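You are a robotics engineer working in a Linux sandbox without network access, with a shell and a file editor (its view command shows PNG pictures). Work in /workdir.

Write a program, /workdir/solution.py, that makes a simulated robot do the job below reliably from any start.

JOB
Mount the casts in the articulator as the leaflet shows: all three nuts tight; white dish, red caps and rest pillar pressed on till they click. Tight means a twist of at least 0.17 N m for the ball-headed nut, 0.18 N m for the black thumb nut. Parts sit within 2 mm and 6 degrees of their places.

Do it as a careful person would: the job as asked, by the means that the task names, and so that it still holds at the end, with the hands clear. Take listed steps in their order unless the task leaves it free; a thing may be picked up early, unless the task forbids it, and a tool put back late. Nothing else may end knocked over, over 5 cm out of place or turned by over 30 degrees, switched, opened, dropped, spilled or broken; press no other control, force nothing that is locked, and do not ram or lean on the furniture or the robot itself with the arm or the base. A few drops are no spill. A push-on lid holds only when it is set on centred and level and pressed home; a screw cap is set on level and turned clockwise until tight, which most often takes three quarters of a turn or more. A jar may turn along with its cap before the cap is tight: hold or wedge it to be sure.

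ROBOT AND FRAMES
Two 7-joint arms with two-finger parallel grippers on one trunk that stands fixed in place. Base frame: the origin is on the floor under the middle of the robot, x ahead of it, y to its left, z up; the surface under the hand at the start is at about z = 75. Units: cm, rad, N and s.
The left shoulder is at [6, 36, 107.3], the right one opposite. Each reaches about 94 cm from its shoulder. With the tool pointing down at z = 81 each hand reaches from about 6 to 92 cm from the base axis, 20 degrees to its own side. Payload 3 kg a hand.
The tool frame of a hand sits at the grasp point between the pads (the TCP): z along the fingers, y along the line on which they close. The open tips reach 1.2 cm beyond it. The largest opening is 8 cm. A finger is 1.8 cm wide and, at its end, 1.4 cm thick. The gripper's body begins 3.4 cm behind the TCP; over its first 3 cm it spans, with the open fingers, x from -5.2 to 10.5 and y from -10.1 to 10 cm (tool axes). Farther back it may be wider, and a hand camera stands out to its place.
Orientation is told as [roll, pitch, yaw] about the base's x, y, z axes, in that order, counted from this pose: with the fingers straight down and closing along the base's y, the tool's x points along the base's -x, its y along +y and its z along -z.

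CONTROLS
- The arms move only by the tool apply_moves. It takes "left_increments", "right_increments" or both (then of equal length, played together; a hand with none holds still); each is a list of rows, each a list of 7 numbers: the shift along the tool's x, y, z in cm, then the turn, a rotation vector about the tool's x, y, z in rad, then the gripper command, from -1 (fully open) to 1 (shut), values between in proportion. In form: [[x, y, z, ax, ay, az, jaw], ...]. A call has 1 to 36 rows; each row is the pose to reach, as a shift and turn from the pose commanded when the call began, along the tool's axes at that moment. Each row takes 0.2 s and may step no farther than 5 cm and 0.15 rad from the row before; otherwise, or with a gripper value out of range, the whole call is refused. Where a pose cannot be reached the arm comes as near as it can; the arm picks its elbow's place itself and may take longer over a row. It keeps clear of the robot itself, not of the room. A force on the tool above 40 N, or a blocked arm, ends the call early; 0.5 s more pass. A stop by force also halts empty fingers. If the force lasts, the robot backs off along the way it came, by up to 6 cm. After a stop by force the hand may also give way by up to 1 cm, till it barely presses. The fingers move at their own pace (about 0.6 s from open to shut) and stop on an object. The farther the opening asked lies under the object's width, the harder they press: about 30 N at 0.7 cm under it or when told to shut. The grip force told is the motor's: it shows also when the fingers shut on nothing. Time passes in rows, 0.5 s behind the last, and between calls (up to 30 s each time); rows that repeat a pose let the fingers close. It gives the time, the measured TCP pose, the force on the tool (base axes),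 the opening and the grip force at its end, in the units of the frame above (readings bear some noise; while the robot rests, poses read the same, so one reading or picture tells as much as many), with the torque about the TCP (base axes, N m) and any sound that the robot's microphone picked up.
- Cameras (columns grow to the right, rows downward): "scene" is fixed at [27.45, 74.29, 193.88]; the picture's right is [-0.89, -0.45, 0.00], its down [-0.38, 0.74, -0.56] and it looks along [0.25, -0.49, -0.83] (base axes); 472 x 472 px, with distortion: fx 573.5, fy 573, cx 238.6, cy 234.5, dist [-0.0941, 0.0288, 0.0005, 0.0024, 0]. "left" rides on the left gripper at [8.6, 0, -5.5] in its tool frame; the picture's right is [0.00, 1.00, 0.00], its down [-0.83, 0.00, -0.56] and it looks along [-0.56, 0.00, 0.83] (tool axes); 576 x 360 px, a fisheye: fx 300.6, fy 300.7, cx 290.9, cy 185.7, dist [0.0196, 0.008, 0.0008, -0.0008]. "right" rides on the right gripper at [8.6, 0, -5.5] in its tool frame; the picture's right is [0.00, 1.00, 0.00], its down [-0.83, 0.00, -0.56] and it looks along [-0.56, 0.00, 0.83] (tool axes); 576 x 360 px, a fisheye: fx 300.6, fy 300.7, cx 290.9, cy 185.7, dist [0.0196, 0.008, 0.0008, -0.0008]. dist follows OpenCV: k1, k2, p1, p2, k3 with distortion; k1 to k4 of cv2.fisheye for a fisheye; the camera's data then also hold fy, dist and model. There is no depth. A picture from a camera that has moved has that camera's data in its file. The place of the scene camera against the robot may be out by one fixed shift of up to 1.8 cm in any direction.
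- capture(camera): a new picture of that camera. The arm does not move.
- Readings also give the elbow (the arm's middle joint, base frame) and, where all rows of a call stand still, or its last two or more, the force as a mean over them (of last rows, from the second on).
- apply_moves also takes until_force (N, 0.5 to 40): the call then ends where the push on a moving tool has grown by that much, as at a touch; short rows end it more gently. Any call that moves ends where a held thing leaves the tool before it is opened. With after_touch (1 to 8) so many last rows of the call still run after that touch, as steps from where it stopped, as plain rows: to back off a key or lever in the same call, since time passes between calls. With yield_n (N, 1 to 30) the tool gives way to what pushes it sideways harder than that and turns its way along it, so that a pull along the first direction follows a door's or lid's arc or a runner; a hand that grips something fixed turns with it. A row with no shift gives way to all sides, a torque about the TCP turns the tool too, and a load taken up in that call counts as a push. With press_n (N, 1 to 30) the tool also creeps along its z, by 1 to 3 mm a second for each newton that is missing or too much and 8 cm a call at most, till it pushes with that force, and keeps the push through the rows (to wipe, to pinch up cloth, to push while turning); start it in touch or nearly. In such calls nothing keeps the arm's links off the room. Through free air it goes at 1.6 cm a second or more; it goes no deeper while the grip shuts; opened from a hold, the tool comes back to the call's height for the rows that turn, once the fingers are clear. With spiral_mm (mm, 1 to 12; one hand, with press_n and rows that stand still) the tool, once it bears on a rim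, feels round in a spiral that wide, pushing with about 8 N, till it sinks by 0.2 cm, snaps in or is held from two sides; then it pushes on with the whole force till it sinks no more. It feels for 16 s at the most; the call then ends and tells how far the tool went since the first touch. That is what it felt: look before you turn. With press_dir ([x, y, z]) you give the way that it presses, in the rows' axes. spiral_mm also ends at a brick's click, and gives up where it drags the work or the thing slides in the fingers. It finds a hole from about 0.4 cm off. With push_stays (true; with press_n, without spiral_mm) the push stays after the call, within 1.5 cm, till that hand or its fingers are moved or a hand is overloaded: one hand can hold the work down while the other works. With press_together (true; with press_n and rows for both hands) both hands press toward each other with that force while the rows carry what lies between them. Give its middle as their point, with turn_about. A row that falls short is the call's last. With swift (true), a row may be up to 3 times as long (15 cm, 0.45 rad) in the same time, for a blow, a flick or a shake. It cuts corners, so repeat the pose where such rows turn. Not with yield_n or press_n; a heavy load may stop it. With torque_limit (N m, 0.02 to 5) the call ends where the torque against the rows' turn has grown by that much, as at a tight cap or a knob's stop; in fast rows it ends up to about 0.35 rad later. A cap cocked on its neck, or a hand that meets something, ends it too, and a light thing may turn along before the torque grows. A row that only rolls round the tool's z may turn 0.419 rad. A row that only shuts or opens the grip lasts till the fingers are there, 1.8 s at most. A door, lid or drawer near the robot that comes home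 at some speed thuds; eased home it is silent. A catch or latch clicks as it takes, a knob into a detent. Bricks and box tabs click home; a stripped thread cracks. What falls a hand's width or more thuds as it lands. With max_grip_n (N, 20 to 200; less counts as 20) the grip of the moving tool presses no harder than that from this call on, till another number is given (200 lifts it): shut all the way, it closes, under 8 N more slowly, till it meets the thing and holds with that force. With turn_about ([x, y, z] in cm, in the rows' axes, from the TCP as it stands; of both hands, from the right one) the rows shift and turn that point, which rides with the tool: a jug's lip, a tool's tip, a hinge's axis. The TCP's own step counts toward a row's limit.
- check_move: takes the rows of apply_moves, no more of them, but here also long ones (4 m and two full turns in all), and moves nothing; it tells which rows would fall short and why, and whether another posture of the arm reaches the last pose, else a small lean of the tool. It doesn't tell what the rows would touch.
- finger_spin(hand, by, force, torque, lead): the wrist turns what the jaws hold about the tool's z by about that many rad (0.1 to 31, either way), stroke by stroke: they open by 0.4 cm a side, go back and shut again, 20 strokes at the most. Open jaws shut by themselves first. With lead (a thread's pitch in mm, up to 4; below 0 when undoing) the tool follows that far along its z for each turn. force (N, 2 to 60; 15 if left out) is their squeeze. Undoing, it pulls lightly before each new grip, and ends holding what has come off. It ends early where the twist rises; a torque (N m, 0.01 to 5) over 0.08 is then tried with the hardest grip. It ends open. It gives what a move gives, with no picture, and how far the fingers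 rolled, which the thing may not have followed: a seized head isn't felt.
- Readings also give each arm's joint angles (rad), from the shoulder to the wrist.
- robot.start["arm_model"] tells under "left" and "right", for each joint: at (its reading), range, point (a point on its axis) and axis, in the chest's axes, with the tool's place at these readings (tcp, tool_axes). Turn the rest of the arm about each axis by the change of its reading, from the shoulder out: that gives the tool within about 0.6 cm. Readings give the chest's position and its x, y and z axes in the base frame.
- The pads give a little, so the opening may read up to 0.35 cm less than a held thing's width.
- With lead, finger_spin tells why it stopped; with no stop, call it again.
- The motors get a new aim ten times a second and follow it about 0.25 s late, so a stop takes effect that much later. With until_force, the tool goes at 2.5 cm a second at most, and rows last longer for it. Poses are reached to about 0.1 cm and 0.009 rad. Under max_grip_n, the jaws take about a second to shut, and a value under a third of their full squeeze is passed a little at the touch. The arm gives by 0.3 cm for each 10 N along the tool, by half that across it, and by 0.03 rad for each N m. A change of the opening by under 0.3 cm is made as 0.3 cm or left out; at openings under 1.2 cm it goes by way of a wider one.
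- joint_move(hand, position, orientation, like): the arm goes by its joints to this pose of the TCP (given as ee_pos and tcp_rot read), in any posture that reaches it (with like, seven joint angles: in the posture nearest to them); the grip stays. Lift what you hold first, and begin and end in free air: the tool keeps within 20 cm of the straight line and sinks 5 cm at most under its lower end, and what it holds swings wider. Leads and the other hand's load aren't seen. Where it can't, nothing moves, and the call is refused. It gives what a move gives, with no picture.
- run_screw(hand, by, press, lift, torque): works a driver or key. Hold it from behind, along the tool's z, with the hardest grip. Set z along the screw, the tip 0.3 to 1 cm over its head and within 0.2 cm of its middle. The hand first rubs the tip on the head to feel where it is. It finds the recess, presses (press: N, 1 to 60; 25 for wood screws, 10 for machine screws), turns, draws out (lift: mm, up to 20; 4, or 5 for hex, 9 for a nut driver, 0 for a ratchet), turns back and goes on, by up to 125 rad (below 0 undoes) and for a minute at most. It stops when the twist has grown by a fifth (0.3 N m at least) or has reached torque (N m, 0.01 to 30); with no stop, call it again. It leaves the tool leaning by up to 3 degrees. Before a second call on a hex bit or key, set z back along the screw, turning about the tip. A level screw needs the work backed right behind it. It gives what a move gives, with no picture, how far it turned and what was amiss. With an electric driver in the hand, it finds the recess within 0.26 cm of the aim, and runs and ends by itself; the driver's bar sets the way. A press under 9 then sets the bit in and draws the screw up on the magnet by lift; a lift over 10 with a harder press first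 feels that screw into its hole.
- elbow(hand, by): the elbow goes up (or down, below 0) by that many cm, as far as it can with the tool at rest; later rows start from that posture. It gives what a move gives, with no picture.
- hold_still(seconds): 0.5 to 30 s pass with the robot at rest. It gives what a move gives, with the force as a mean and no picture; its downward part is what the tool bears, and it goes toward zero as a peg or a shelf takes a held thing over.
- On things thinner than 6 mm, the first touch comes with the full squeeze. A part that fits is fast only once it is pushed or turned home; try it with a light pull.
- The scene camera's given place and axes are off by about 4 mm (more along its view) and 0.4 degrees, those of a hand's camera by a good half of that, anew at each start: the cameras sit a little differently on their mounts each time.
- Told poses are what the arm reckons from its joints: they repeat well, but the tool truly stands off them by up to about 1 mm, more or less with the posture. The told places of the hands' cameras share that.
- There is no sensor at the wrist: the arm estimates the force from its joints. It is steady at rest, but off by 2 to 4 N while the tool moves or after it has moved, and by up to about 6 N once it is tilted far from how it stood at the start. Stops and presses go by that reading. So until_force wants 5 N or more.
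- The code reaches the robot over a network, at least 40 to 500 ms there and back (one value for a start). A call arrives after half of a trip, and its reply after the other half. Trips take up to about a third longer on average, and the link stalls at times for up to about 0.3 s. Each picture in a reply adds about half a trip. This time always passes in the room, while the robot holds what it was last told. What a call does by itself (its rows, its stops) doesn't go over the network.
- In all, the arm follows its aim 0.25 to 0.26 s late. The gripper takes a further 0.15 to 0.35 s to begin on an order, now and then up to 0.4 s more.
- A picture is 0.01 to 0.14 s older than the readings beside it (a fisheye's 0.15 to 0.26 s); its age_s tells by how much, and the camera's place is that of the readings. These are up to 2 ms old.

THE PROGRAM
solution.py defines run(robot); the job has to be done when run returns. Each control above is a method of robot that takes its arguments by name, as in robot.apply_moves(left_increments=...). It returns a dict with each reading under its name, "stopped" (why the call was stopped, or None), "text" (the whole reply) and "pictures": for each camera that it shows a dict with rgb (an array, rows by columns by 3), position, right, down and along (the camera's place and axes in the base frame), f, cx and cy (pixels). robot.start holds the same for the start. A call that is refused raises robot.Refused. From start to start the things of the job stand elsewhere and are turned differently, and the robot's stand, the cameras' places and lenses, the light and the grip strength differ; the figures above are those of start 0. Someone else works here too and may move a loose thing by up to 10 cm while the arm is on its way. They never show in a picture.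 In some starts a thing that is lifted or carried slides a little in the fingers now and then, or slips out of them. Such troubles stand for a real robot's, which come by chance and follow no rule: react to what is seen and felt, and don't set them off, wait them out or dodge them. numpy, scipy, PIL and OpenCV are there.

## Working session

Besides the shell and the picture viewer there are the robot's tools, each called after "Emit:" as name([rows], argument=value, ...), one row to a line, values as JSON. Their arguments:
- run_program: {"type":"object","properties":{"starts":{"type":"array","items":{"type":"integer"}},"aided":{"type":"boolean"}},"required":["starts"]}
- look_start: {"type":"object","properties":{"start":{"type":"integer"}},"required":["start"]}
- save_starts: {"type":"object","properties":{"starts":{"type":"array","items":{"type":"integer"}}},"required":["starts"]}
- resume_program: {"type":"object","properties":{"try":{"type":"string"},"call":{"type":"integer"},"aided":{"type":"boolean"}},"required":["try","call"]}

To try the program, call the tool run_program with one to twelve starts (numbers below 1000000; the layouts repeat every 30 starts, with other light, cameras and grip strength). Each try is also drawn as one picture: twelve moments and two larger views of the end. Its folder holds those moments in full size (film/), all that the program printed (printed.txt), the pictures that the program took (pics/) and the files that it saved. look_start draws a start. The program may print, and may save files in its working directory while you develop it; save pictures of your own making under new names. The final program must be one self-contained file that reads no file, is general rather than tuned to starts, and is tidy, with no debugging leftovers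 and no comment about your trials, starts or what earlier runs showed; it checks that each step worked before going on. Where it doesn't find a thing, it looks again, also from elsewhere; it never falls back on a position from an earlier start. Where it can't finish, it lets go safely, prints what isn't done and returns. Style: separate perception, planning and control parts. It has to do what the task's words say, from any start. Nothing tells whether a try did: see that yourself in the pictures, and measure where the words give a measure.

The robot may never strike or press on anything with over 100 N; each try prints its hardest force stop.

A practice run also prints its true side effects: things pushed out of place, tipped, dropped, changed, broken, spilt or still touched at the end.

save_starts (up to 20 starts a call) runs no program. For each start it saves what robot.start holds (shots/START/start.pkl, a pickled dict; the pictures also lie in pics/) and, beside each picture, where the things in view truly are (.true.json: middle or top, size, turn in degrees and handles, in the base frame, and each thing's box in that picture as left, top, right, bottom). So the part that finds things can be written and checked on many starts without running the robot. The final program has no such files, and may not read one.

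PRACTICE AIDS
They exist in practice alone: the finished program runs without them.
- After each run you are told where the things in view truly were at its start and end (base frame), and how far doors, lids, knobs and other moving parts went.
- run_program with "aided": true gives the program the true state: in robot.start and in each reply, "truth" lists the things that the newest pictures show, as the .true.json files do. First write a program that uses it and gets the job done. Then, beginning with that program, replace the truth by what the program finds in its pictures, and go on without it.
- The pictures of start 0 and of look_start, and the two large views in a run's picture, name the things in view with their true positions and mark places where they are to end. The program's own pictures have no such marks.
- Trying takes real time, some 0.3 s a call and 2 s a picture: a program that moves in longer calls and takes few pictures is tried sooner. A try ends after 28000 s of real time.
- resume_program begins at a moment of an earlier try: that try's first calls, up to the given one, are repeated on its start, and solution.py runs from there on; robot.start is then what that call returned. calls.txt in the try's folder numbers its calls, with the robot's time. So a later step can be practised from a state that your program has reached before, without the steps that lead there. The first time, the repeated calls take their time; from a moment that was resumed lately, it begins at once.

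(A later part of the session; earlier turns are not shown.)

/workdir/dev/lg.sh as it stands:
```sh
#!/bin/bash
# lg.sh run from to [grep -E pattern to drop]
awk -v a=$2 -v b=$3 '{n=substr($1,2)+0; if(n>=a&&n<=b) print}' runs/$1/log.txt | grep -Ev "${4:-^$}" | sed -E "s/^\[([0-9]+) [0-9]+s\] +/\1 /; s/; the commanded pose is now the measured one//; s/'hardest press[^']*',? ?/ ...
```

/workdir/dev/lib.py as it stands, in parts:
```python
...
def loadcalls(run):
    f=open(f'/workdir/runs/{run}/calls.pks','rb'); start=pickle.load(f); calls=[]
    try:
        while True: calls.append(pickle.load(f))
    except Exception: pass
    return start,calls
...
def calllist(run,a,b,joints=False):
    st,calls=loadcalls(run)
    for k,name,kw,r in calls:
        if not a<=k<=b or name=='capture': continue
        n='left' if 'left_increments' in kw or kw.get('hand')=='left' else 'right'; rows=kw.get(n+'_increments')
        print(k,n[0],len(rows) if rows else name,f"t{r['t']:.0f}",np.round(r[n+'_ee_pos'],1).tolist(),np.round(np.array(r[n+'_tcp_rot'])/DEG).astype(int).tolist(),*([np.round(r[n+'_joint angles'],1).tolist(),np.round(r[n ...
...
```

Emit:
run_program(starts=[92,94,101,105,108,109,113,115], aided=true)

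```text
start 92: the program ran to its end; ended at 1719 s after 723 calls; force stops 0; side effects: none; picture: runs/025_start92/film.png
truly, at the start (base frame, cm): lower articulator frame middle [67.6, 7.6, 76.5], turned -79.0 degrees; square post middle [70.4, 41.7, 80.2], turned -90.0 degrees; square post middle [70.3, 35.2, 80.2], turned -90.0 degrees; cross brace middle [70.3, 27.2, 77.0], turned -90.0 degrees; blue mounting plate middle [74.2, 52.2, 75.8], turned 67.0 degrees; yellow mounted cast middle [60.6, 32.8, 77.6], turned -90.0 degrees; red wax bite middle [56.9, 23.6, 76.3], turned 17.0 degrees; blue mounted cast middle [89.9, 39.2, 77.1], turned -2.0 degrees; orange mounting plate middle [44.2, 10.3, 76.4], turned -62.0 degrees; upper articulator frame middle [62.3, -12.9, 77.7], turned -100.0 degrees; incisal pin middle [72.5, -30.5, 82.1], turned -90.0 degrees; ball-headed nut middle [54.9, -38.7, 76.4], turned 153.0 degrees; ball-headed nut middle [46.7, -7.6, 77.2], turned -16.0 degrees; black thumb nut middle [54.2, 12.6, 75.6], turned 148.0 degrees; white incisal dish middle [46.1, 1.6, 75.7], turned 31.0 degrees; red joint cap middle [75.4, -10.8, 76.5], turned 70.0 degrees
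truly, at the end (base frame, cm): lower articulator frame middle [60.0, 3.9, 76.5], turned -78.0 degrees; square post middle [66.6, 0.6, 81.0], turned -83.0 degrees; square post middle [64.8, 9.6, 81.0], turned -83.0 degrees; cross brace middle [65.7, 5.1, 84.0], turned -78.0 degrees; blue mounting plate middle [60.2, 3.9, 77.4], turned 100.0 degrees; yellow mounted cast middle [59.9, 3.9, 79.4], turned -77.0 degrees; red wax bite middle [59.7, 3.8, 81.4], turned -77.0 degrees; blue mounted cast middle [59.9, 3.8, 83.7], turned -75.0 degrees; orange mounting plate middle [60.1, 3.9, 86.7], turned 107.0 degrees; upper articulator frame middle [59.9, 3.8, 87.3], turned -78.0 degrees; incisal pin middle [54.1, 2.6, 84.1], turned 54.0 degrees; ball-headed nut middle [66.6, 0.6, 85.8], turned -20.0 degrees; ball-headed nut middle [64.8, 9.6, 85.8], turned 18.0 degrees; black thumb nut middle [60.1, 3.9, 87.9], turned -22.0 degrees; white incisal dish middle [54.1, 2.7, 77.3], turned -18.0 degrees; red joint cap middle [64.7, 9.5, 88.0], turned 48.0 degrees
Trying again: the fingers did not close right on the blue cast.
Trying again: the fingers did not close right on the blue cast.
Trying again: the fingers did not close right on the blue cast.
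Trying again: the left arm stopped on its way (it fell short).
Trying again: the left arm stopped on its way (it fell short).
Trying again: the left arm stopped on its way (it fell short).
Trying again: the left arm stopped on its way (it fell short).
Trying again: the left arm stopped on its way (it fell short).
Trying again: the left arm stopped on its way (it fell short).
The casts are mounted.

start 94: the program ran to its end; ended at 1546 s after 644 calls; force stops 1, the hardest at 43 N; side effects: none; picture: runs/025_start94/film.png
truly, at the start (base frame, cm): lower articulator frame middle [77.2, 7.5, 76.5], turned -92.0 degrees; square post middle [82.5, 43.0, 80.2], turned -90.0 degrees; square post middle [82.5, 36.5, 80.2], turned -90.0 degrees; cross brace middle [82.5, 28.5, 77.0], turned -90.0 degrees; blue mounting plate middle [71.6, 52.5, 75.8], turned -55.0 degrees; yellow mounted cast middle [72.8, 34.0, 77.6], turned -90.0 degrees; red wax bite middle [55.7, 25.9, 76.3], turned -21.0 degrees; blue mounted cast middle [93.1, 46.9, 77.1], turned 77.0 degrees; orange mounting plate middle [63.3, 10.5, 76.4], turned 36.0 degrees; upper articulator frame middle [77.5, -18.3, 77.5], turned 90.0 degrees; incisal pin middle [81.9, -30.2, 82.1], turned -90.0 degrees; ball-headed nut middle [61.9, -31.2, 77.2], turned 82.0 degrees; ball-headed nut middle [62.2, -41.5, 76.4], turned 65.0 degrees; black thumb nut middle [53.6, -30.1, 76.2], turned -111.0 degrees; white incisal dish middle [55.1, 15.5, 75.7], turned 2.0 degrees; red joint cap middle [57.4, 0.7, 75.7], turned -35.0 degrees
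truly, at the end (base frame, cm): lower articulator frame middle [60.6, 9.0, 76.5], turned -90.0 degrees; square post middle [66.5, 4.4, 81.0], turned -94.0 degrees; square post middle [66.5, 13.6, 81.0], turned -94.0 degrees; cross brace middle [66.5, 9.0, 84.0], turned -89.0 degrees; blue mounting plate middle [60.9, 9.0, 77.4], turned -90.0 degrees; yellow mounted cast middle [60.6, 9.0, 79.4], turned -91.0 degrees; red wax bite middle [60.4, 9.1, 81.4], turned -91.0 degrees; blue mounted cast middle [60.7, 9.0, 83.7], turned -90.0 degrees; orange mounting plate middle [60.9, 9.1, 86.7], turned 90.0 degrees; upper articulator frame middle [60.5, 9.0, 87.3], turned -90.0 degrees; incisal pin middle [54.6, 9.0, 84.1], turned -138.0 degrees; ball-headed nut middle [66.5, 13.6, 85.8], turned 142.0 degrees; ball-headed nut middle [66.5, 4.4, 85.8], turned 172.0 degrees; black thumb nut middle [60.9, 9.1, 87.9], turned -19.0 degrees; white incisal dish middle [54.7, 9.0, 77.3], turned -36.0 degrees; red joint cap middle [66.4, 13.6, 88.0], turned -89.0 degrees
Trying again: the ball-headed nut has moved.
Trying again: the blue cast has moved.
Trying again: the pin is not in its guide.
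The casts are mounted.

start 101: the program ran to its end; ended at 564 s after 279 calls; force stops 0; side effects: none; picture: runs/025_start101/film.png
truly, at the start (base frame, cm): lower articulator frame middle [61.4, -1.2, 76.5], turned -96.0 degrees; square post middle [65.8, 32.1, 80.2], turned -88.0 degrees; square post middle [65.9, 25.6, 80.2], turned -88.0 degrees; cross brace middle [66.2, 17.6, 77.0], turned -88.0 degrees; blue mounting plate middle [74.9, 43.9, 75.8], turned 130.0 degrees; yellow mounted cast middle [56.3, 22.8, 77.6], turned -88.0 degrees; red wax bite middle [47.7, 11.9, 76.3], turned -145.0 degrees; blue mounted cast middle [55.0, 32.5, 77.9], turned 30.0 degrees; orange mounting plate middle [37.6, 11.8, 77.1], turned 120.0 degrees; upper articulator frame middle [63.0, -19.7, 77.1], turned 179.0 degrees; incisal pin middle [66.4, -40.4, 82.1], turned -94.0 degrees; ball-headed nut middle [40.8, -20.9, 77.2], turned 7.0 degrees; ball-headed nut middle [54.1, -41.5, 77.2], turned 22.0 degrees; black thumb nut middle [46.2, -10.2, 75.6], turned 160.0 degrees; white incisal dish middle [38.4, -30.8, 76.2], turned -23.0 degrees; red joint cap middle [50.4, 1.5, 75.7], turned -2.0 degrees
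truly, at the end (base frame, cm): lower articulator frame middle [61.4, -1.2, 76.5], turned -96.0 degrees; square post middle [66.7, -6.4, 81.0], turned -6.0 degrees; square post middle [67.7, 2.7, 81.0], turned -96.0 degrees; cross brace middle [67.3, -1.8, 84.0], turned -96.0 degrees; blue mounting plate middle [74.9, 43.9, 75.8], turned 130.0 degrees; yellow mounted cast middle [56.3, 22.8, 77.6], turned -88.0 degrees; red wax bite middle [47.7, 11.9, 76.3], turned -145.0 degrees; blue mounted cast middle [55.0, 32.5, 77.9], turned 30.0 degrees; orange mounting plate middle [37.6, 11.8, 77.1], turned 120.0 degrees; upper articulator frame middle [63.0, -19.7, 77.1], turned 179.0 degrees; incisal pin middle [66.4, -40.4, 82.1], turned -94.0 degrees; ball-headed nut middle [49.2, -20.4, 77.2], turned -134.0 degrees; ball-headed nut middle [54.1, -41.5, 77.2], turned 22.0 degrees; black thumb nut middle [46.2, -10.2, 75.6], turned 160.0 degrees; white incisal dish middle [55.5, -0.6, 77.3], turned -21.0 degrees; red joint cap middle [41.6, 2.1, 75.7], turned 11.0 degrees
Trying again: the left arm stopped on its way (stopped in row 4 (left hand): the held thing left the tool; the commanded pose is now the measured one).
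Trying again: the left arm stopped on its way (stopped in row 11 (left hand): the held thing left the tool; the commanded pose is now the measured one).
Trying again: the left arm stopped on its way (it fell short).
Trying again: the left arm stopped on its way (it fell short).
Trying again: the left arm stopped on its way (it fell short).
Trying again: the left arm stopped on its way (it fell short).
Trying again: the left arm stopped on its way (it fell short).
Trying again: the left arm stopped on its way (it fell short).
Trying again: the left arm stopped on its way (it fell short).
Stopped: the left arm stopped on its way (it fell short). Not done: upper frame, blue cast, yellow cast, orange plate, blue plate, wax bite, pin, thumb nut, ball-headed nut, ball-headed nut, rest pillar, red cap, red cap.

start 105: the program ran to its end; ended at 1704 s after 696 calls; force stops 1, the hardest at 40 N; side effects: none; picture: runs/025_start105/film.png
truly, at the start (base frame, cm): lower articulator frame middle [70.5, -3.5, 76.5], turned -90.0 degrees; square post middle [78.0, 33.6, 80.2], turned -95.0 degrees; square post middle [77.3, 27.2, 80.2], turned -95.0 degrees; cross brace middle [76.6, 19.2, 77.0], turned -95.0 degrees; blue mounting plate middle [69.4, 14.8, 76.6], turned 26.0 degrees; yellow mounted cast middle [67.4, 25.6, 77.6], turned -95.0 degrees; red wax bite middle [53.3, -3.2, 75.5], turned -128.0 degrees; blue mounted cast middle [49.9, 20.4, 77.9], turned 79.0 degrees; orange mounting plate middle [52.8, 40.1, 77.2], turned -91.0 degrees; upper articulator frame middle [66.5, -22.1, 77.5], turned -169.0 degrees; incisal pin middle [77.5, -40.5, 82.1], turned -90.0 degrees; ball-headed nut middle [46.0, -23.8, 75.9], turned 81.0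 degrees; ball-headed nut middle [48.3, -35.8, 76.8], turned -47.0 degrees; black thumb nut middle [81.8, 0.9, 75.6], turned 144.0 degrees; white incisal dish middle [81.3, -33.6, 76.5], turned -41.0 degrees; red joint cap middle [66.2, -36.2, 76.5], turned -54.0 degrees
truly, at the end (base frame, cm): lower articulator frame middle [61.9, 0.0, 76.5], turned -90.0 degrees; square post middle [67.7, -4.6, 81.0], turned -5.0 degrees; square post middle [67.8, 4.6, 81.0], turned -5.0 degrees; cross brace middle [67.8, 0.0, 84.0], turned -90.0 degrees; blue mounting plate middle [62.1, 0.1, 77.4], turned 1.0 degrees; yellow mounted cast middle [61.9, 0.1, 79.4], turned -91.0 degrees; red wax bite middle [61.6, 0.1, 81.4], turned -91.0 degrees; blue mounted cast middle [61.8, 0.0, 83.7], turned -91.0 degrees; orange mounting plate middle [62.0, 0.0, 86.7], turned 1.0 degrees; upper articulator frame middle [61.8, 0.1, 87.3], turned -90.0 degrees; incisal pin middle [55.8, 0.1, 84.1], turned -107.0 degrees; ball-headed nut middle [67.7, 4.6, 85.8], turned -170.0 degrees; ball-headed nut middle [67.7, -4.6, 85.8], turned 158.0 degrees; black thumb nut middle [62.0, 0.0, 87.9], turned 128.0 degrees; white incisal dish middle [56.0, 0.1, 77.3], turned -56.0 degrees; red joint cap middle [67.6, -4.6, 87.9], turned 71.0 degrees
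Trying again: the right arm stopped on its way (stopped in row 11 (right hand): the held thing left the tool; the commanded pose is now the measured one).
Trying again: the right arm stopped on its way (stopped in row 10 (right hand): the held thing left the tool; the commanded pose is now the measured one).
The casts are mounted.

start 108: the program ran to its end; ended at 1371 s after 550 calls; force stops 1, the hardest at 41 N; side effects: none; picture: runs/025_start108/film.png
truly, at the start (base frame, cm): lower articulator frame middle [71.8, 7.9, 76.5], turned -75.0 degrees; square post middle [78.4, 42.4, 80.2], turned -93.0 degrees; square post middle [78.0, 35.9, 80.2], turned -93.0 degrees; cross brace middle [77.6, 28.0, 77.0], turned -93.0 degrees; blue mounting plate middle [68.4, 49.0, 76.4], turned -106.0 degrees; yellow mounted cast middle [68.2, 34.0, 77.6], turned -93.0 degrees; red wax bite middle [48.7, 32.1, 76.1], turned 41.0 degrees; blue mounted cast middle [51.3, 22.1, 77.9], turned -72.0 degrees; orange mounting plate middle [68.0, 25.7, 77.2], turned 119.0 degrees; upper articulator frame middle [88.0, -26.1, 76.0], turned 85.0 degrees; incisal pin middle [76.3, -28.6, 82.1], turned -93.0 degrees; ball-headed nut middle [51.6, -24.9, 77.2], turned 94.0 degrees; ball-headed nut middle [55.2, -41.2, 76.4], turned 40.0 degrees; black thumb nut middle [69.9, -28.9, 76.4], turned -92.0 degrees; white incisal dish middle [50.7, 2.2, 75.7], turned -29.0 degrees; red joint cap middle [64.3, -33.2, 76.2], turned -19.0 degrees
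truly, at the end (base frame, cm): lower articulator frame middle [55.4, 8.9, 76.5], turned -89.0 degrees; square post middle [61.4, 4.5, 81.0], turned -92.0 degrees; square post middle [61.1, 13.7, 81.0], turned -92.0 degrees; cross brace middle [61.3, 9.1, 84.0], turned -89.0 degrees; blue mounting plate middle [55.6, 8.9, 77.4], turned -179.0 degrees; yellow mounted cast middle [55.4, 8.9, 79.4], turned -89.0 degrees; red wax bite middle [55.2, 8.9, 81.4], turned -90.0 degrees; blue mounted cast middle [55.5, 8.9, 83.7], turned -90.0 degrees; orange mounting plate middle [55.7, 8.9, 86.7], turned 91.0 degrees; upper articulator frame middle [55.4, 9.0, 87.3], turned -88.0 degrees; incisal pin middle [49.5, 8.8, 84.1], turned 152.0 degrees; ball-headed nut middle [61.1, 13.7, 85.8], turned -138.0 degrees; ball-headed nut middle [61.4, 4.5, 85.8], turned 110.0 degrees; black thumb nut middle [55.7, 8.9, 87.9], turned 105.0 degrees; white incisal dish middle [49.4, 8.8, 77.3], turned -179.0 degrees; red joint cap middle [61.4, 4.5, 88.0], turned -108.0 degrees
Trying again: the right arm stopped on its way (stopped in row 7 (right hand): the held thing left the tool; the commanded pose is now the measured one).
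The casts are mounted.

start 109: the program ran to its end; ended at 1430 s after 607 calls; force stops 1, the hardest at 40 N; side effects: none; picture: runs/025_start109/film.png
truly, at the start (base frame, cm): lower articulator frame middle [70.2, -4.3, 76.5], turned -81.0 degrees; square post middle [78.8, 31.9, 80.2], turned -94.0 degrees; square post middle [78.4, 25.4, 80.2], turned -94.0 degrees; cross brace middle [77.8, 17.4, 77.0], turned -94.0 degrees; blue mounting plate middle [47.7, 19.6, 76.2], turned -134.0 degrees; yellow mounted cast middle [68.5, 23.6, 77.6], turned -94.0 degrees; red wax bite middle [67.8, 43.4, 75.5], turned -67.0 degrees; blue mounted cast middle [69.5, 9.2, 77.9], turned 120.0 degrees; orange mounting plate middle [54.9, 38.2, 77.2], turned -87.0 degrees; upper articulator frame middle [70.4, -23.2, 77.6], turned -90.0 degrees; incisal pin middle [77.0, -38.6, 82.1], turned -90.0 degrees; ball-headed nut middle [59.0, -32.3, 77.2], turned -161.0 degrees; ball-headed nut middle [60.4, -21.7, 77.2], turned -179.0 degrees; black thumb nut middle [57.4, -8.4, 75.6], turned -117.0 degrees; white incisal dish middle [53.2, 2.2, 75.7], turned 83.0 degrees; red joint cap middle [88.3, -38.2, 75.7], turned -69.0 degrees
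truly, at the end (base frame, cm): lower articulator frame middle [59.8, -4.2, 76.5], turned -81.0 degrees; square post middle [66.2, -7.8, 81.0], turned 5.0 degrees; square post middle [64.8, 1.3, 81.0], turned 5.0 degrees; cross brace middle [65.5, -3.2, 84.0], turned -80.0 degrees; blue mounting plate middle [60.0, -4.2, 77.4], turned 9.0 degrees; yellow mounted cast middle [59.7, -4.2, 79.4], turned -81.0 degrees; red wax bite middle [59.4, -4.3, 81.4], turned -81.0 degrees; blue mounted cast middle [59.6, -4.2, 83.7], turned -81.0 degrees; orange mounting plate middle [59.8, -4.2, 86.7], turned 11.0 degrees; upper articulator frame middle [59.6, -4.2, 87.3], turned -81.0 degrees; incisal pin middle [53.7, -5.1, 84.1], turned 88.0 degrees; ball-headed nut middle [66.2, -7.8, 85.8], turned 38.0 degrees; ball-headed nut middle [64.7, 1.3, 85.8], turned 176.0 degrees; black thumb nut middle [59.8, -4.2, 87.9], turned -31.0 degrees; white incisal dish middle [53.9, -5.1, 77.3], turned 126.0 degrees; red joint cap middle [66.1, -7.8, 87.9], turned 134.0 degrees
Trying again: the post has slipped out of the fingers.
Trying again: the left arm stopped on its way (stopped in row 8 (left hand): the held thing left the tool; the commanded pose is now the measured one).
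Trying again: the rest pillar is not home.
The casts are mounted.

start 113: the program ran to its end; ended at 1418 s after 577 calls; force stops 0; side effects: none; picture: runs/025_start113/film.png
truly, at the start (base frame, cm): lower articulator frame middle [49.7, -3.3, 76.5], turned -86.0 degrees; square post middle [56.4, 32.6, 80.2], turned -88.0 degrees; square post middle [56.6, 26.1, 80.2], turned -88.0 degrees; cross brace middle [56.9, 18.1, 77.0], turned -88.0 degrees; blue mounting plate middle [56.3, 47.5, 75.8], turned 129.0 degrees; yellow mounted cast middle [47.0, 23.3, 77.6], turned -88.0 degrees; red wax bite middle [38.5, 10.5, 76.3], turned 13.0 degrees; blue mounted cast middle [31.2, 18.5, 77.9], turned 114.0 degrees; orange mounting plate middle [34.4, 36.2, 77.2], turned 155.0 degrees; upper articulator frame middle [67.6, -40.7, 76.3], turned 161.0 degrees; incisal pin middle [57.5, -40.5, 82.1], turned -90.0 degrees; ball-headed nut middle [30.0, -35.8, 77.2], turned -144.0 degrees; ball-headed nut middle [56.2, -47.3, 76.4], turned -110.0 degrees; black thumb nut middle [26.9, -22.1, 75.6], turned -78.0 degrees; white incisal dish middle [36.7, -45.4, 76.3], turned 22.0 degrees; red joint cap middle [59.8, -16.3, 76.2], turned 100.0 degrees
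truly, at the end (base frame, cm): lower articulator frame middle [49.7, -3.3, 76.5], turned -86.0 degrees; square post middle [55.9, -7.5, 81.0], turned -1.0 degrees; square post middle [55.3, 1.7, 81.0], turned 0.0 degrees; cross brace middle [55.6, -2.8, 84.0], turned -85.0 degrees; blue mounting plate middle [50.0, -3.3, 77.4], turned -87.0 degrees; yellow mounted cast middle [49.7, -3.2, 79.4], turned -86.0 degrees; red wax bite middle [49.4, -3.2, 81.4], turned -87.0 degrees; blue mounted cast middle [49.7, -3.2, 83.7], turned -87.0 degrees; orange mounting plate middle [50.0, -3.2, 86.7], turned -175.0 degrees; upper articulator frame middle [49.7, -3.3, 87.3], turned -86.0 degrees; incisal pin middle [43.7, -3.7, 84.1], turned -78.0 degrees; ball-headed nut middle [55.3, 1.7, 85.8], turned -105.0 degrees; ball-headed nut middle [55.9, -7.5, 85.8], turned -36.0 degrees; black thumb nut middle [50.0, -3.2, 87.9], turned 95.0 degrees; white incisal dish middle [43.8, -3.7, 77.3], turned -62.0 degrees; red joint cap middle [55.8, -7.4, 88.0], turned 1.0 degrees
The casts are mounted.

start 115: the program ran to its end; ended at 1470 s after 605 calls; force stops 0; side effects: none; picture: runs/025_start115/film.png
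truly, at the start (base frame, cm): lower articulator frame middle [71.0, 8.3, 76.5], turned -98.0 degrees; square post middle [75.0, 44.5, 80.2], turned -87.0 degrees; square post middle [75.3, 38.0, 80.2], turned -87.0 degrees; cross brace middle [75.8, 30.0, 77.0], turned -87.0 degrees; blue mounting plate middle [85.7, 49.4, 75.8], turned -86.0 degrees; yellow mounted cast middle [65.7, 35.0, 77.6], turned -87.0 degrees; red wax bite middle [56.5, 8.8, 75.5], turned -81.0 degrees; blue mounted cast middle [67.7, 49.6, 77.9], turned -28.0 degrees; orange mounting plate middle [51.1, 28.6, 77.3], turned 125.0 degrees; upper articulator frame middle [70.7, -15.0, 77.6], turned -90.0 degrees; incisal pin middle [77.4, -30.4, 82.1], turned -90.0 degrees; ball-headed nut middle [68.8, -41.9, 76.4], turned 60.0 degrees; ball-headed nut middle [49.7, -23.2, 77.2], turned 138.0 degrees; black thumb nut middle [59.3, -15.0, 76.4], turned -136.0 degrees; white incisal dish middle [64.1, -2.7, 75.7], turned 152.0 degrees; red joint cap middle [52.3, -18.9, 76.5], turned -174.0 degrees
truly, at the end (base frame, cm): lower articulator frame middle [56.8, 8.0, 76.5], turned -90.0 degrees; square post middle [62.7, 3.4, 81.0], turned -95.0 degrees; square post middle [62.7, 12.6, 81.0], turned -94.0 degrees; cross brace middle [62.7, 8.0, 84.0], turned -90.0 degrees; blue mounting plate middle [57.0, 8.0, 77.4], turned -90.0 degrees; yellow mounted cast middle [56.8, 7.9, 79.4], turned -90.0 degrees; red wax bite middle [56.5, 8.0, 81.4], turned -90.0 degrees; blue mounted cast middle [56.7, 8.0, 83.7], turned -89.0 degrees; orange mounting plate middle [56.9, 8.0, 86.7], turned -88.0 degrees; upper articulator frame middle [56.7, 8.0, 87.3], turned -90.0 degrees; incisal pin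 middle [50.7, 8.0, 84.1], turned -174.0 degrees; ball-headed nut middle [62.7, 3.4, 85.8], turned 6.0 degrees; ball-headed nut middle [62.7, 12.6, 85.8], turned -133.0 degrees; black thumb nut middle [56.9, 8.0, 87.9], turned 67.0 degrees; white incisal dish middle [50.9, 8.0, 77.3], turned -8.0 degrees; red joint cap middle [62.6, 12.6, 87.9], turned 136.0 degrees
Trying again: the ball-headed nut has moved.
Trying again: the hands had no room to move the rest pillar.
The casts are mounted.
```

```bash
cd /workdir/dev; export OMP_NUM_THREADS=1 OPENBLAS_NUM_THREADS=1; cd ..; grep -n "SETBACK\|^\[[0-9]* [0-9]*s\] ==" runs/025_start101/log.txt | cut -c1-200; grep -n "SETBACK" runs/025_start92/log.txt | cut -c1-200; cd dev; python3 -c "
from lib import *
calllist('025_start101',225,279,True)
"
```

```text
21:[81 314s] == 0 white dish t 200.8
39:[105 393s] == 1 post t 253.2
48:[118 434s] !! SETBACK Setback('the left arm stopped on its way (stopped in row 4 (left hand): the held thing left the tool; the commanded pose is now the measured one)')
67:[146 519s] == 2 post t 335.8
83:[167 588s] == 3 brace t 374.9
99:[188 645s] == 4 ball-headed nut t 412.6
110:[203 686s] !! SETBACK Setback('the left arm stopped on its way (stopped in row 11 (left hand): the held thing left the tool; the commanded pose is now the measured one)')
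126:[235 787s] !! SETBACK Setback('the left arm stopped on its way (it fell short)')
129:[241 803s] !! SETBACK Setback('the left arm stopped on its way (it fell short)')
131:[246 819s] !! SETBACK Setback('the left arm stopped on its way (it fell short)')
133:[251 835s] !! SETBACK Setback('the left arm stopped on its way (it fell short)')
135:[256 852s] !! SETBACK Setback('the left arm stopped on its way (it fell short)')
137:[261 868s] !! SETBACK Setback('the left arm stopped on its way (it fell short)')
139:[266 883s] !! SETBACK Setback('the left arm stopped on its way (it fell short)')
200:[328 1493s] !! SETBACK Setback('the fingers did not close right on the blue cast')
207:[340 1511s] !! SETBACK Setback('the fingers did not close right on the blue cast')
216:[352 1530s] !! SETBACK Setback('the fingers did not close right on the blue cast')
373:[565 2790s] !! SETBACK Setback('the left arm stopped on its way (it fell short)')
379:[572 2803s] !! SETBACK Setback('the left arm stopped on its way (it fell short)')
399:[600 2857s] !! SETBACK Setback('the left arm stopped on its way (it fell short)')
405:[607 2873s] !! SETBACK Setback('the left arm stopped on its way (it fell short)')
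425:[635 2931s] !! SETBACK Setback('the left arm stopped on its way (it fell short)')
434:[648 2961s] !! SETBACK Setback('the left arm stopped on its way (it fell short)')
225 l 2 t483 [54.2, -8.6, 78.6] [0, -15, -139] [0.7, 0.8, -0.0, 1.7, 0.4, 0.7, -2.0] [27, 18, 125] 
226 l 3 t484 [54.2, -8.6, 85.6] [0, -15, -139] [0.7, 0.6, -0.0, 1.7, 0.4, 0.8, -2.0] [25, 20, 128] 
227 l joint_move t486 [54.1, -8.6, 85.6] [0, -15, -139] [0.5, 0.6, 0.2, 1.8, 0.2, 0.8, -1.9] [27, 22, 128] 
228 l 36 t494 [49.6, -19.9, 79.0] [0, 53, 60] [0.7, 0.9, 0.0, 1.6, 1.3, 0.9, 0.9] [28, 16, 121] 
229 l 2 t496 [49.5, -19.9, 79.0] [0, 53, 60] [0.7, 0.9, 0.0, 1.6, 1.3, 1.0, 0.9] [28, 16, 121] 
230 l 8 t498 [49.5, -19.9, 77.4] [0, 52, 60] [0.7, 0.9, 0.0, 1.5, 1.3, 0.9, 0.9] [28, 15, 120] row 8 (left hand): the force on the tool changed 
231 l 3 t500 [49.5, -19.8, 77.4] [0, 52, 60] [0.7, 0.9, 0.0, 1.5, 1.3, 0.9, 0.8] [28, 15, 120] 
232 l 4 t502 [49.4, -19.8, 83.4] [0, 52, 60] [0.7, 0.8, 0.0, 1.6, 1.2, 1.0, 0.9] [27, 17, 124] 
233 l 36 t510 [46.9, -16.9, 83.5] [0, 32, -60] [0.6, 1.2, 0.8, 0.9, -0.7, 1.8, 0.1] [30, 14, 112] 
234 l 27 t511 [46.9, -16.9, 83.5] [0, 32, -60] [0.6, 1.2, 0.8, 0.9, -0.7, 1.8, 0.1] [30, 14, 112] 
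235 l 24 t512 [46.9, -16.9, 83.5] [0, 32, -60] [0.6, 1.2, 0.8, 0.9, -0.7, 1.8, 0.1] [30, 14, 112] 
236 l 1 t513 [46.9, -16.9, 83.5] [0, 32, -60] [0.6, 1.2, 0.8, 0.9, -0.7, 1.8, 0.1] [30, 14, 112] 
237 l joint_move t515 [46.9, -16.9, 83.6] [0, 32, -60] [0.7, 1.2, 0.5, 0.9, -0.5, 1.7, 0.1] [28, 13, 113] 
238 l 1 t517 [46.9, -16.9, 83.6] [0, 32, -60] [0.7, 1.2, 0.5, 0.9, -0.5, 1.7, 0.1] [28, 13, 113] 
239 l 31 t519 [46.9, -16.9, 83.6] [0, 32, -60] [0.7, 1.2, 0.5, 0.9, -0.5, 1.7, 0.1] [28, 13, 113] 
240 l 24 t520 [46.9, -16.9, 83.6] [0, 32, -60] [0.7, 1.2, 0.5, 0.9, -0.5, 1.7, 0.1] [28, 13, 113] 
241 l 24 t521 [46.9, -16.9, 83.6] [0, 32, -60] [0.7, 1.2, 0.5, 0.9, -0.5, 1.7, 0.1] [28, 13, 113] 
242 l 1 t522 [46.9, -16.9, 83.6] [0, 32, -60] [0.7, 1.2, 0.5, 0.9, -0.5, 1.7, 0.1] [28, 13, 113] 
243 l 1 t524 [46.9, -16.9, 83.6] [0, 32, -60] [0.7, 1.2, 0.5, 0.9, -0.5, 1.7, 0.1] [28, 13, 113] 
244 l 30 t526 [46.9, -16.9, 83.6] [0, 32, -60] [0.7, 1.2, 0.5, 0.9, -0.5, 1.7, 0.1] [28, 13, 113] 
245 l 24 t527 [46.9, -16.9, 83.6] [0, 32, -60] [0.7, 1.2, 0.5, 0.9, -0.5, 1.7, 0.1] [28, 13, 113] 
246 l 24 t528 [46.9, -16.9, 83.6] [0, 32, -60] [0.7, 1.2, 0.5, 0.9, -0.5, 1.7, 0.1] [28, 13, 113] 
247 l 1 t530 [46.9, -16.9, 83.6] [0, 32, -60] [0.7, 1.2, 0.5, 0.9, -0.5, 1.7, 0.1] [28, 13, 113] 
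248 l 1 t532 [46.9, -16.9, 83.6] [0, 32, -60] [0.7, 1.2, 0.5, 0.9, -0.5, 1.7, 0.1] [28, 13, 113] 
249 l 30 t533 [46.9, -16.9, 83.6] [0, 32, -60] [0.7, 1.2, 0.5, 0.9, -0.5, 1.7, 0.1] [28, 13, 113] 
250 l 24 t534 [46.9, -16.9, 83.6] [0, 32, -60] [0.7, 1.2, 0.5, 0.9, -0.5, 1.7, 0.1] [28, 13, 113] 
251 l 24 t535 [46.9, -16.9, 83.6] [0, 32, -60] [0.7, 1.2, 0.5, 0.9, -0.5, 1.7, 0.1] [28, 13, 113] 
252 l 1 t537 [46.9, -16.9, 83.6] [0, 32, -60] [0.7, 1.2, 0.5, 0.9, -0.5, 1.7, 0.1] [28, 13, 113] 
253 l 1 t539 [46.9, -16.9, 83.6] [0, 32, -60] [0.7, 1.2, 0.5, 0.9, -0.5, 1.7, 0.1] [28, 13, 113] 
254 l 30 t540 [46.9, -16.9, 83.6] [0, 32, -60] [0.7, 1.2, 0.5, 0.9, -0.5, 1.7, 0.1] [28, 13, 113] 
255 l 24 t541 [46.9, -16.9, 83.6] [0, 32, -60] [0.7, 1.2, 0.5, 0.9, -0.5, 1.7, 0.1] [28, 13, 113] 
256 l 24 t542 [46.9, -16.9, 83.6] [0, 32, -60] [0.7, 1.2, 0.5, 0.9, -0.5, 1.7, 0.1] [28, 13, 113] 
257 l 1 t544 [46.9, -16.9, 83.6] [0, 32, -60] [0.7, 1.2, 0.5, 0.9, -0.5, 1.7, 0.1] [28, 13, 113] 
258 l 1 t546 [46.9, -16.9, 83.6] [0, 32, -60] [0.7, 1.2, 0.5, 0.9, -0.5, 1.7, 0.1] [28, 13, 113] 
259 l 30 t548 [46.9, -16.9, 83.6] [0, 32, -60] [0.7, 1.2, 0.5, 0.9, -0.5, 1.7, 0.1] [28, 13, 113] 
260 l 24 t549 [46.9, -16.9, 83.6] [0, 32, -60] [0.7, 1.2, 0.5, 0.9, -0.5, 1.7, 0.1] [28, 13, 113] 
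261 l 24 t550 [46.9, -16.9, 83.6] [0, 32, -60] [0.7, 1.2, 0.5, 0.9, -0.5, 1.7, 0.1] [28, 13, 113] 
262 l 1 t551 [46.9, -16.9, 83.6] [0, 32, -60] [0.7, 1.2, 0.5, 0.9, -0.5, 1.7, 0.1] [28, 13, 113] 
263 l 1 t553 [46.9, -16.9, 83.6] [0, 32, -60] [0.7, 1.2, 0.5, 0.9, -0.5, 1.7, 0.1] [28, 13, 113] 
264 l 30 t555 [46.9, -16.9, 83.6] [0, 32, -60] [0.7, 1.2, 0.5, 0.9, -0.5, 1.7, 0.1] [28, 13, 113] 
265 l 24 t556 [46.9, -16.9, 83.6] [0, 32, -60] [0.7, 1.2, 0.5, 0.9, -0.5, 1.7, 0.1] [28, 13, 113] 
266 l 24 t557 [46.9, -16.9, 83.6] [0, 32, -60] [0.7, 1.2, 0.5, 0.9, -0.5, 1.7, 0.1] [28, 13, 113] 
267 l 29 t564 [47.0, 48.0, 104.0] [0, 14, 0] [-0.5, -0.2, 0.2, 2.3, -0.0, 1.2, -0.3] [9, 35, 140] 
```

```bash
cd /workdir/dev; export OMP_NUM_THREADS=1 OPENBLAS_NUM_THREADS=1; python3 -c "
from lib import *
st,calls=loadcalls('025_start101')
for k,name,kw,r in calls:
    if k in(233,234): print(k, '\n'.join(l for l in r['text'].split('\n') if not l.startswith(('right','truth','chest')))[:1600])
st,calls=loadcalls('025_start92')
for k,name,kw,r in calls:
    if k in(563,564): print(k, '\n'.join(l for l in r['text'].split('\n') if not l.startswith(('right','truth','chest')))[:1600])
calllist('025_start92',555,575,True)
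"; cd ..;  W=200 dev/lg.sh 025_start101 188 242 'hover|calibrated|  seat|lower False'; W=200 dev/lg.sh 025_start92 540 670 'hover|calibrated|  seat|lower False|joint_move'
```

```text
233 t: 509.7
left_ee_pos: [46.91, -16.91, 83.53]
left_tcp_rot: [-0.003, 0.552, -1.052]
left_force: [0.5, -0.1, 0.2]
left_moment: [0.03, -0.23, 0.14]
left_gripper_width: 7.98
left_finger_force: 0.1
left_joint angles: [0.583, 1.229, 0.752, 0.881, -0.679, 1.794, 0.117]
left_elbow: [29.5, 13.79, 112.19]
left hand out of reach, approached as far as the arm can: row 21 (row 21: the arm would meet the other arm; short by 0.5 cm and 0.087 rad)
left joints allow a turn about the tool's z of: [3.84, -1.396]
234 t: 510.8
left_ee_pos: [46.9, -16.92, 83.54]
left_tcp_rot: [-0.002, 0.552, -1.049]
left_force: [0.2, -0.2, 0.6]
left_moment: [0.02, -0.27, 0.11]
left_gripper_width: 7.98
left_finger_force: 0.1
left_joint angles: [0.581, 1.229, 0.752, 0.881, -0.679, 1.794, 0.119]
left_elbow: [29.5, 13.79, 112.19]
left hand out of reach, approached as far as the arm can: row 1 (row 1: the arm would meet the other arm; short by 0.3 cm and 0.14 rad)
left joints allow a turn about the tool's z of: [3.84, -1.396]
563 t: 1449.0
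left_ee_pos: [49.5, -19.78, 82.83]
left_tcp_rot: [0.0, 0.084, -2.15]
left_force: [-0.3, 0.0, 1.6]
left_moment: [0.02, 0.07, 0.04]
left_gripper_width: 3.17
left_finger_force: 0.0
left_joint angles: [0.496, 0.902, 0.555, 1.471, -0.627, 0.976, -0.89]
left_elbow: [29.61, 18.29, 121.4]
left hand out of reach, approached as far as the arm can: row 2 (row 2: the arm would meet the other arm; short by 0.3 cm and 0.07 rad)
left joints allow a turn about the tool's z of: [2.618, -3.665]
564 t: 1449.9
left_ee_pos: [49.49, -19.78, 82.83]
left_tcp_rot: [0.0, 0.084, -2.15]
left_force: [-0.1, -0.1, 1.5]
left_moment: [0.01, 0.07, 0.04]
left_gripper_width: 3.17
left_finger_force: 0.2
left_joint angles: [0.496, 0.902, 0.555, 1.471, -0.627, 0.976, -0.89]
left_elbow: [29.61, 18.29, 121.4]
left hand out of reach, approached as far as the arm can: row 1 (row 1: the arm would meet the other arm; short by 0.5 cm and 0.14 rad)
left joints allow a turn about the tool's z of: [2.618, -3.665]
556 r 20 t1432 [47.0, -36.1, 103.9] [0, 14, 0] [0.1, -0.2, -0.1, 2.4, -0.0, 1.2, 0.0] [7, -37, 140] 
557 l 32 t1439 [49.9, -19.7, 83.1] [0, 0, -45] [0.9, 0.8, -0.0, 1.5, 0.0, 0.8, 0.1] [23, 14, 124] 
559 l 13 t1443 [49.5, -19.8, 83.1] [0, 0, -120] [0.7, 0.8, 0.2, 1.5, -0.2, 0.8, -1.1] [26, 16, 123] 
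561 l 2 t1446 [49.6, -19.8, 83.1] [0, 0, -120] [0.7, 0.8, 0.2, 1.5, -0.2, 0.8, -1.1] [26, 16, 123] 
562 l joint_move t1448 [49.6, -19.7, 83.1] [0, 0, -120] [0.4, 0.9, 0.6, 1.5, -0.6, 0.9, -0.9] [30, 19, 122] 
563 l 12 t1449 [49.5, -19.8, 82.8] [0, 5, -123] [0.5, 0.9, 0.6, 1.5, -0.6, 1.0, -0.9] [30, 18, 121] 
564 l 7 t1450 [49.5, -19.8, 82.8] [0, 5, -123] [0.5, 0.9, 0.6, 1.5, -0.6, 1.0, -0.9] [30, 18, 121] 
565 l 7 t1451 [49.5, -19.8, 82.8] [0, 5, -123] [0.5, 0.9, 0.6, 1.5, -0.6, 1.0, -0.9] [30, 18, 121] 
566 l 13 t1454 [50.2, -20.2, 83.2] [0, 0, -45] [0.6, 0.8, 0.4, 1.5, -0.3, 0.9, 0.3] [28, 17, 122] 
568 l 13 t1458 [49.6, -20.2, 83.1] [0, 0, -120] [0.4, 0.9, 0.6, 1.5, -0.6, 0.9, -0.9] [30, 19, 121] 
570 l 13 t1461 [49.5, -20.3, 82.8] [0, 4, -123] [0.5, 0.9, 0.6, 1.5, -0.6, 1.0, -0.9] [30, 18, 121] 
571 l 8 t1462 [49.5, -20.3, 82.8] [0, 4, -123] [0.5, 0.9, 0.6, 1.5, -0.6, 1.0, -0.9] [30, 18, 121] 
572 l 8 t1463 [49.5, -20.3, 82.8] [0, 4, -123] [0.5, 0.9, 0.6, 1.5, -0.6, 1.0, -0.9] [30, 18, 121] 
573 l 8 t1466 [49.9, -20.2, 83.2] [0, 0, -75] [0.5, 0.9, 0.5, 1.5, -0.4, 0.9, -0.2] [29, 18, 122] 
575 l 2 t1467 [49.9, -20.2, 83.2] [0, 0, -75] [0.5, 0.9, 0.5, 1.5, -0.4, 0.9, -0.2] [29, 18, 122] 
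188 frame 0.71 seen 0.61 [-0.01,-0.03,-0.01] [0,-0,-0] [61.55 -1.19 74.95 y-96 t0]
188 mounted 0.73 n172 g-0 [0.01 5.68 8.57 y-0.2 t0.4] meant [0.00 5.60 8.58 y0 t0] [([0,5.77,9.05],-96,0)]
188 == 4 ball-headed nut t 412.6
188 plan 0.1s left direct open 4.26 at [0,0,1.35] lean 0.02 0.03 yaw -57.77 -5.99
190 joint_move None None [0.01 5.57 13.88 y-0.3 t0.9] 8 [0.9,-0.5,-1]
191 joint_move None None [0.00 5.62 13.87 y-0.3 t0.9] 8 [0,0.1,0.2]
195 find ball-headed nut 1.1s 0.55 [40.71 -20.83 75.80 y-92.7 t0] mid [40.71,-20.83,77.23] 0.2 [([40.8,-20.9,77.2],7,0)]
195 plan 0.0s left direct open 4.26 at [0,0,1.35] lean 0.02 0.03 yaw -62.68 -5.99
197 recheck 0.55 [40.72,-20.83,77.23] [40.72 -20.83 75.80 y-100.9 t0]
202 picked 2.38 26.4 hold-plan [-0.02,-0.01,-0.04] [0.4,-0.2,0.1]
203 STOP row 11: the held thing left the tool [57.30 -6.42 86.01 y-30.9 t179.9]
203 !! SETBACK Setback('the left arm stopped on its way (row 11: the held thing left the tool)')
206 plan 0.0s left direct open 4.26 at [0,0,1.35] lean 0 0.03 yaw -120 -5.99
210 find ball-headed nut 1.3s 0.46 [53.44 -9.42 76.23 y-47.8 t90] mid [54.5,-8.46,76.23] 3.46 [([54.6,-8.5,76.3],-49,90)]
214 find ball-headed nut 1.2s 0.48 [53.42 -9.43 76.30 y-51.1 t94.3] mid [54.52,-8.51,76.2] 0.06 [([54.6,-8.5,76.3],-49,90)]
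214 plan none 0.0s
214 plan 2.2s left stop [49.32 -20.13 76.27 y-30 t22.5]->[49.05 -20.60 75.80 y-30 t0] open 4.26 at [0,0.77,1.01] lean 19.32 52.5 yaw -140.22 60.0
216 joint_move None None [8.56 -6.50 7.82 y-24.1 t0] 4.24 [1.9,0.1,-0.1]
217 joint_move None None [8.53 -6.48 7.78 y-24.1 t0.1] 4.24 [0.1,0.2,-1]
218 joint_move None None [8.47 -6.42 7.82 y-24.1 t0.1] 4.24 [0.8,1.1,-0.9]
220 recheck 0.48 [54.58,-8.38,76.24] [53.51 -9.34 76.24 y131.7 t90]
225 picked 2.37 25.4 hold-plan [0.03,0,0.06] [0,-0.1,-0.2]
227 joint_move None None [8.17 -6.60 10.62 y-42.6 t14.7] 2.37 [-0.1,1.8,-1.6]
230 lower True [0.05,-0.06,0.67] [0.2,-0.1,0.3] [20.22 -10.16 1.19 y66.4 t22.7] [0.7,0.7,0.4]
232 plan 0.1s left direct open 4.26 at [0,0,1.35] lean 0 0.03 yaw -165 -5.99
235 !! SETBACK Setback('the left arm stopped on its way (it fell short)')
235 plan 0.0s left direct open 4.26 at [0,0,1.35] lean 0 0.03 yaw -165 -5.99
237 joint_move None None [17.15 -12.92 8.61 y35.9 t31.7] 7.98 [0.8,0.4,-0.9]
241 !! SETBACK Setback('the left arm stopped on its way (it fell short)')
241 plan 0.0s left direct open 4.26 at [0,0,1.35] lean 0 0.03 yaw -165 -5.99
543 picked 2.18 42.9 hold-plan [-0.04,-0,0.01] [0.1,0,-0]
545 held 0.82 g-0.1 [0.1,0.02,0.05] [0,0.8,-0] [] [66.33,0.57,92.46]
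545 frame 0.61 seen 0.78 [-0,-0.01,-0.03] [-0,0,-0] [60.08 3.99 74.93 y-78.7 t0.1]
547 held 0.79 g0.3 [0.09,0,0.04] [-0.1,0.9,0] [] [66.46,0.58,89.39]
547 frame 0.61 seen 0.75 [0.01,0.01,0.01] [0,-0,0.1] [60.09 3.99 74.94 y-78.6 t0.1]
551 HEARD snap
551 press 20 [] None [4.64 5.99 11.75 y-44.9 t0.6] 88.18 [1.1,-2.2,19.8] [0.09,0.22,0.15] ['heard: snap']
555 frame 0.65 seen 0.69 [-0.01,-0.01,0.03] [-0.1,-0,0.3] [60.08 3.99 74.96 y-78.3 t0]
555 mounted 0.73 n105 g-0.5 [4.62 5.57 12.27 y-45 t1.5] meant [4.64 5.59 12.33 y-45 t0] []
555 == 16 rest pillar t 1426.7
555 plan none 0.1s
555 plan 0.1s left stop [49.78 -19.18 75.89 y-30 t7.5]->[49.65 -19.40 75.80 y-30 t0] open 3.18 at [0,1,3.2] lean 45 37.5 yaw -150 -120.0
560 find rest pillar 1.2s 0.53 [51.55 -18.85 76.55 y119.1 t90] mid [49.87,-19.82,76.55] 0.47 []
560 plan none 0.1s
560 plan 0.1s left stop [49.78 -19.18 75.89 y-30 t7.5]->[49.65 -19.40 75.80 y-30 t0] open 3.18 at [0,1,3.2] lean 44.99 37.5 yaw -149.97 -120.0
565 !! SETBACK Setback('the left arm stopped on its way (it fell short)')
565 plan none 0.2s
565 plan 0.1s left stop [49.78 -19.18 75.89 y-30 t7.5]->[49.65 -19.40 75.80 y-30 t0] open 3.18 at [0,1,3.2] lean 44.99 37.5 yaw -149.97 -120.0
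569 find rest pillar 0.9s 0.50 [51.54 -18.86 76.53 y123.5 t90] mid [49.86,-19.83,76.53] 0.03 []
569 plan none 0.1s
569 plan 0.1s left stop [49.78 -19.18 75.89 y-30 t7.5]->[49.65 -19.40 75.80 y-30 t0] open 3.18 at [0,1,3.2] lean 44.99 37.5 yaw -150.01 -120.0
572 !! SETBACK Setback('the left arm stopped on its way (it fell short)')
572 plan none 0.2s
572 plan 0.3s left stop [51.33 -18.43 76.53 y-60 t90]->[51.33 -18.43 76.53 y-60 t90] open 3.18 at [0,0.8,2.9] lean 0.01 0 yaw -150.01 -150.0
579 find rest pillar 1.0s 0.50 [51.55 -18.84 76.53 y122.8 t90] mid [49.86,-19.8,76.53] 0.03 []
579 plan none 0.1s
579 plan 0.3s left stop [51.33 -18.43 76.53 y-60 t90]->[51.33 -18.43 76.53 y-60 t90] open 3.18 at [0,0.8,2.9] lean 0.02 0 yaw -150.31 -150.0
581 recheck 0.5 [49.86,-19.8,76.53] [51.55 -18.83 76.53 y-60.2 t89.9]
586 picked 1.38 42.8 hold-plan [0,-0.01,-0.03] [-0,0.2,-0.2]
588 lower True [-0.01,0.06,0.77] [-0,-0.2,0.1] [20.10 -13.11 1.59 y18.7 t90.3] [0,-0.5,2.6]
590 plan none 0.2s
590 plan 0.1s left stop [49.78 -19.18 75.89 y-30 t7.5]->[49.65 -19.40 75.80 y-30 t0] open 3.18 at [0,1,3.2] lean 45 37.5 yaw -150 -120.0
594 find rest pillar 1.0s 0.49 [51.28 -18.28 76.53 y127.2 t90] mid [49.63,-19.3,76.53] 0.11 []
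594 plan none 0.1s
594 plan 0.1s left stop [49.78 -17.68 75.89 y-30 t7.5]->[49.65 -17.90 75.80 y-30 t0] open 3.18 at [0,1,3.2] lean 45.01 37.5 yaw -148.31 -120.0
600 !! SETBACK Setback('the left arm stopped on its way (it fell short)')
600 plan none 0.1s
600 plan 0.2s left stop [49.78 -17.68 75.89 y-30 t7.5]->[49.65 -17.90 75.80 y-30 t0] open 3.18 at [0,1,3.2] lean 45.01 37.5 yaw -148.31 -120.0
604 find rest pillar 1.0s 0.52 [51.29 -18.23 76.53 y126.4 t90] mid [49.64,-19.25,76.53] 0.05 []
604 plan none 0.1s
604 plan 0.1s left stop [49.78 -17.68 75.89 y-30 t7.5]->[49.65 -17.90 75.80 y-30 t0] open 3.18 at [0,1,3.2] lean 45 37.5 yaw -148.15 -120.0
607 !! SETBACK Setback('the left arm stopped on its way (it fell short)')
607 plan none 0.2s
607 plan 0.3s left stop [51.33 -16.93 76.53 y-60 t90]->[51.33 -16.93 76.53 y-60 t90] open 3.18 at [0,0.8,2.9] lean 0 0 yaw -148.15 -150.0
614 find rest pillar 1.0s 0.50 [51.28 -18.24 76.53 y126.2 t89.9] mid [49.63,-19.26,76.53] 0.01 []
614 plan none 0.1s
614 plan 0.3s left stop [51.33 -16.93 76.53 y-60 t90]->[51.33 -16.93 76.53 y-60 t90] open 3.18 at [0,0.8,2.9] lean 0.06 0 yaw -148.38 -150.0
616 recheck 0.5 [49.63,-19.25,76.53] [51.28 -18.23 76.53 y-58.2 t89.9]
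621 picked 1.34 43.2 hold-plan [0.02,0.01,0.06] [-0.1,-0,0.1]
623 lower True [0,-0.08,0.83] [-0,-0,-0.2] [18.80 -12.80 1.55 y18.1 t89.9] [0.3,-1,2.1]
625 plan none 0.2s
625 plan 0.1s left stop [49.78 -17.68 75.89 y-30 t7.5]->[49.65 -17.90 75.80 y-30 t0] open 3.18 at [0,1,3.2] lean 45 37.5 yaw -150 -120.0
629 find rest pillar 1.0s 0.51 [51.33 -16.94 76.53 y-56.9 t90] mid [49.63,-17.89,76.53] 0.02 []
629 plan none 0.1s
629 plan 0.1s left stop [49.78 -17.68 75.89 y-30 t7.5]->[49.65 -17.90 75.80 y-30 t0] open 3.18 at [0,1,3.2] lean 45.02 37.5 yaw -150.69 -120.0
635 !! SETBACK Setback('the left arm stopped on its way (it fell short)')
635 plan none 0.2s
635 plan 0.1s left stop [49.78 -17.68 75.89 y-30 t7.5]->[49.65 -17.90 75.80 y-30 t0] open 3.18 at [0,1,3.2] lean 45.02 37.5 yaw -150.69 -120.0
643 find rest pillar 0.9s 0.53 [51.31 -16.94 76.53 y126.7 t90] mid [49.62,-17.89,76.53] 0.01 []
643 plan none 0.1s
643 plan 0.1s left stop [49.78 -17.68 75.89 y-30 t7.5]->[49.65 -17.90 75.80 y-30 t0] open 3.18 at [0,1,3.2] lean 44.99 37.5 yaw -150.57 -120.0
648 !! SETBACK Setback('the left arm stopped on its way (it fell short)')
648 plan none 0.1s
648 plan 0.3s left stop [51.33 -15.43 76.53 y-60 t90]->[51.33 -15.43 76.53 y-60 t90] open 3.18 at [0,0.8,2.9] lean 0.01 0 yaw -150.57 -150.0
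655 find rest pillar 1.0s 0.52 [51.33 -16.90 76.53 y120.9 t90] mid [49.63,-17.84,76.53] 0.05 []
655 plan none 0.1s
655 plan 0.3s left stop [51.33 -15.43 76.53 y-60 t90]->[51.33 -15.43 76.53 y-60 t90] open 3.18 at [0,0.8,2.9] lean 0.01 0 yaw -150.95 -150.0
657 recheck 0.52 [49.64,-17.85,76.53] [51.34 -16.92 76.53 y-61.1 t90]
662 picked 1.37 43 hold-plan [0.02,0.01,-0.01] [-0.1,-0.3,0.2]
664 lower True [0,0,0.8] [0.3,-0.2,0.1] [17.23 -12.47 1.60 y18.2 t89.9] [0.2,-0.2,2.5]
666 plan none 0.1s
666 plan 0.1s left stop [49.78 -16.18 75.89 y-30 t7.5]->[49.65 -16.40 75.80 y-30 t0] open 3.18 at [0,1,3.2] lean 45 37.5 yaw -150 -120.0
670 find rest pillar 1.0s 0.48 [51.38 -15.37 76.53 y122.4 t90] mid [49.69,-16.31,76.53] 0.1 []
670 plan none 0.1s
670 plan 0.2s left stop [49.78 -14.68 75.89 y-30 t7.5]->[49.65 -14.90 75.80 y-30 t0] open 3.18 at [0,1,3.2] lean 45 37.5 yaw -151.06 -120.0
```

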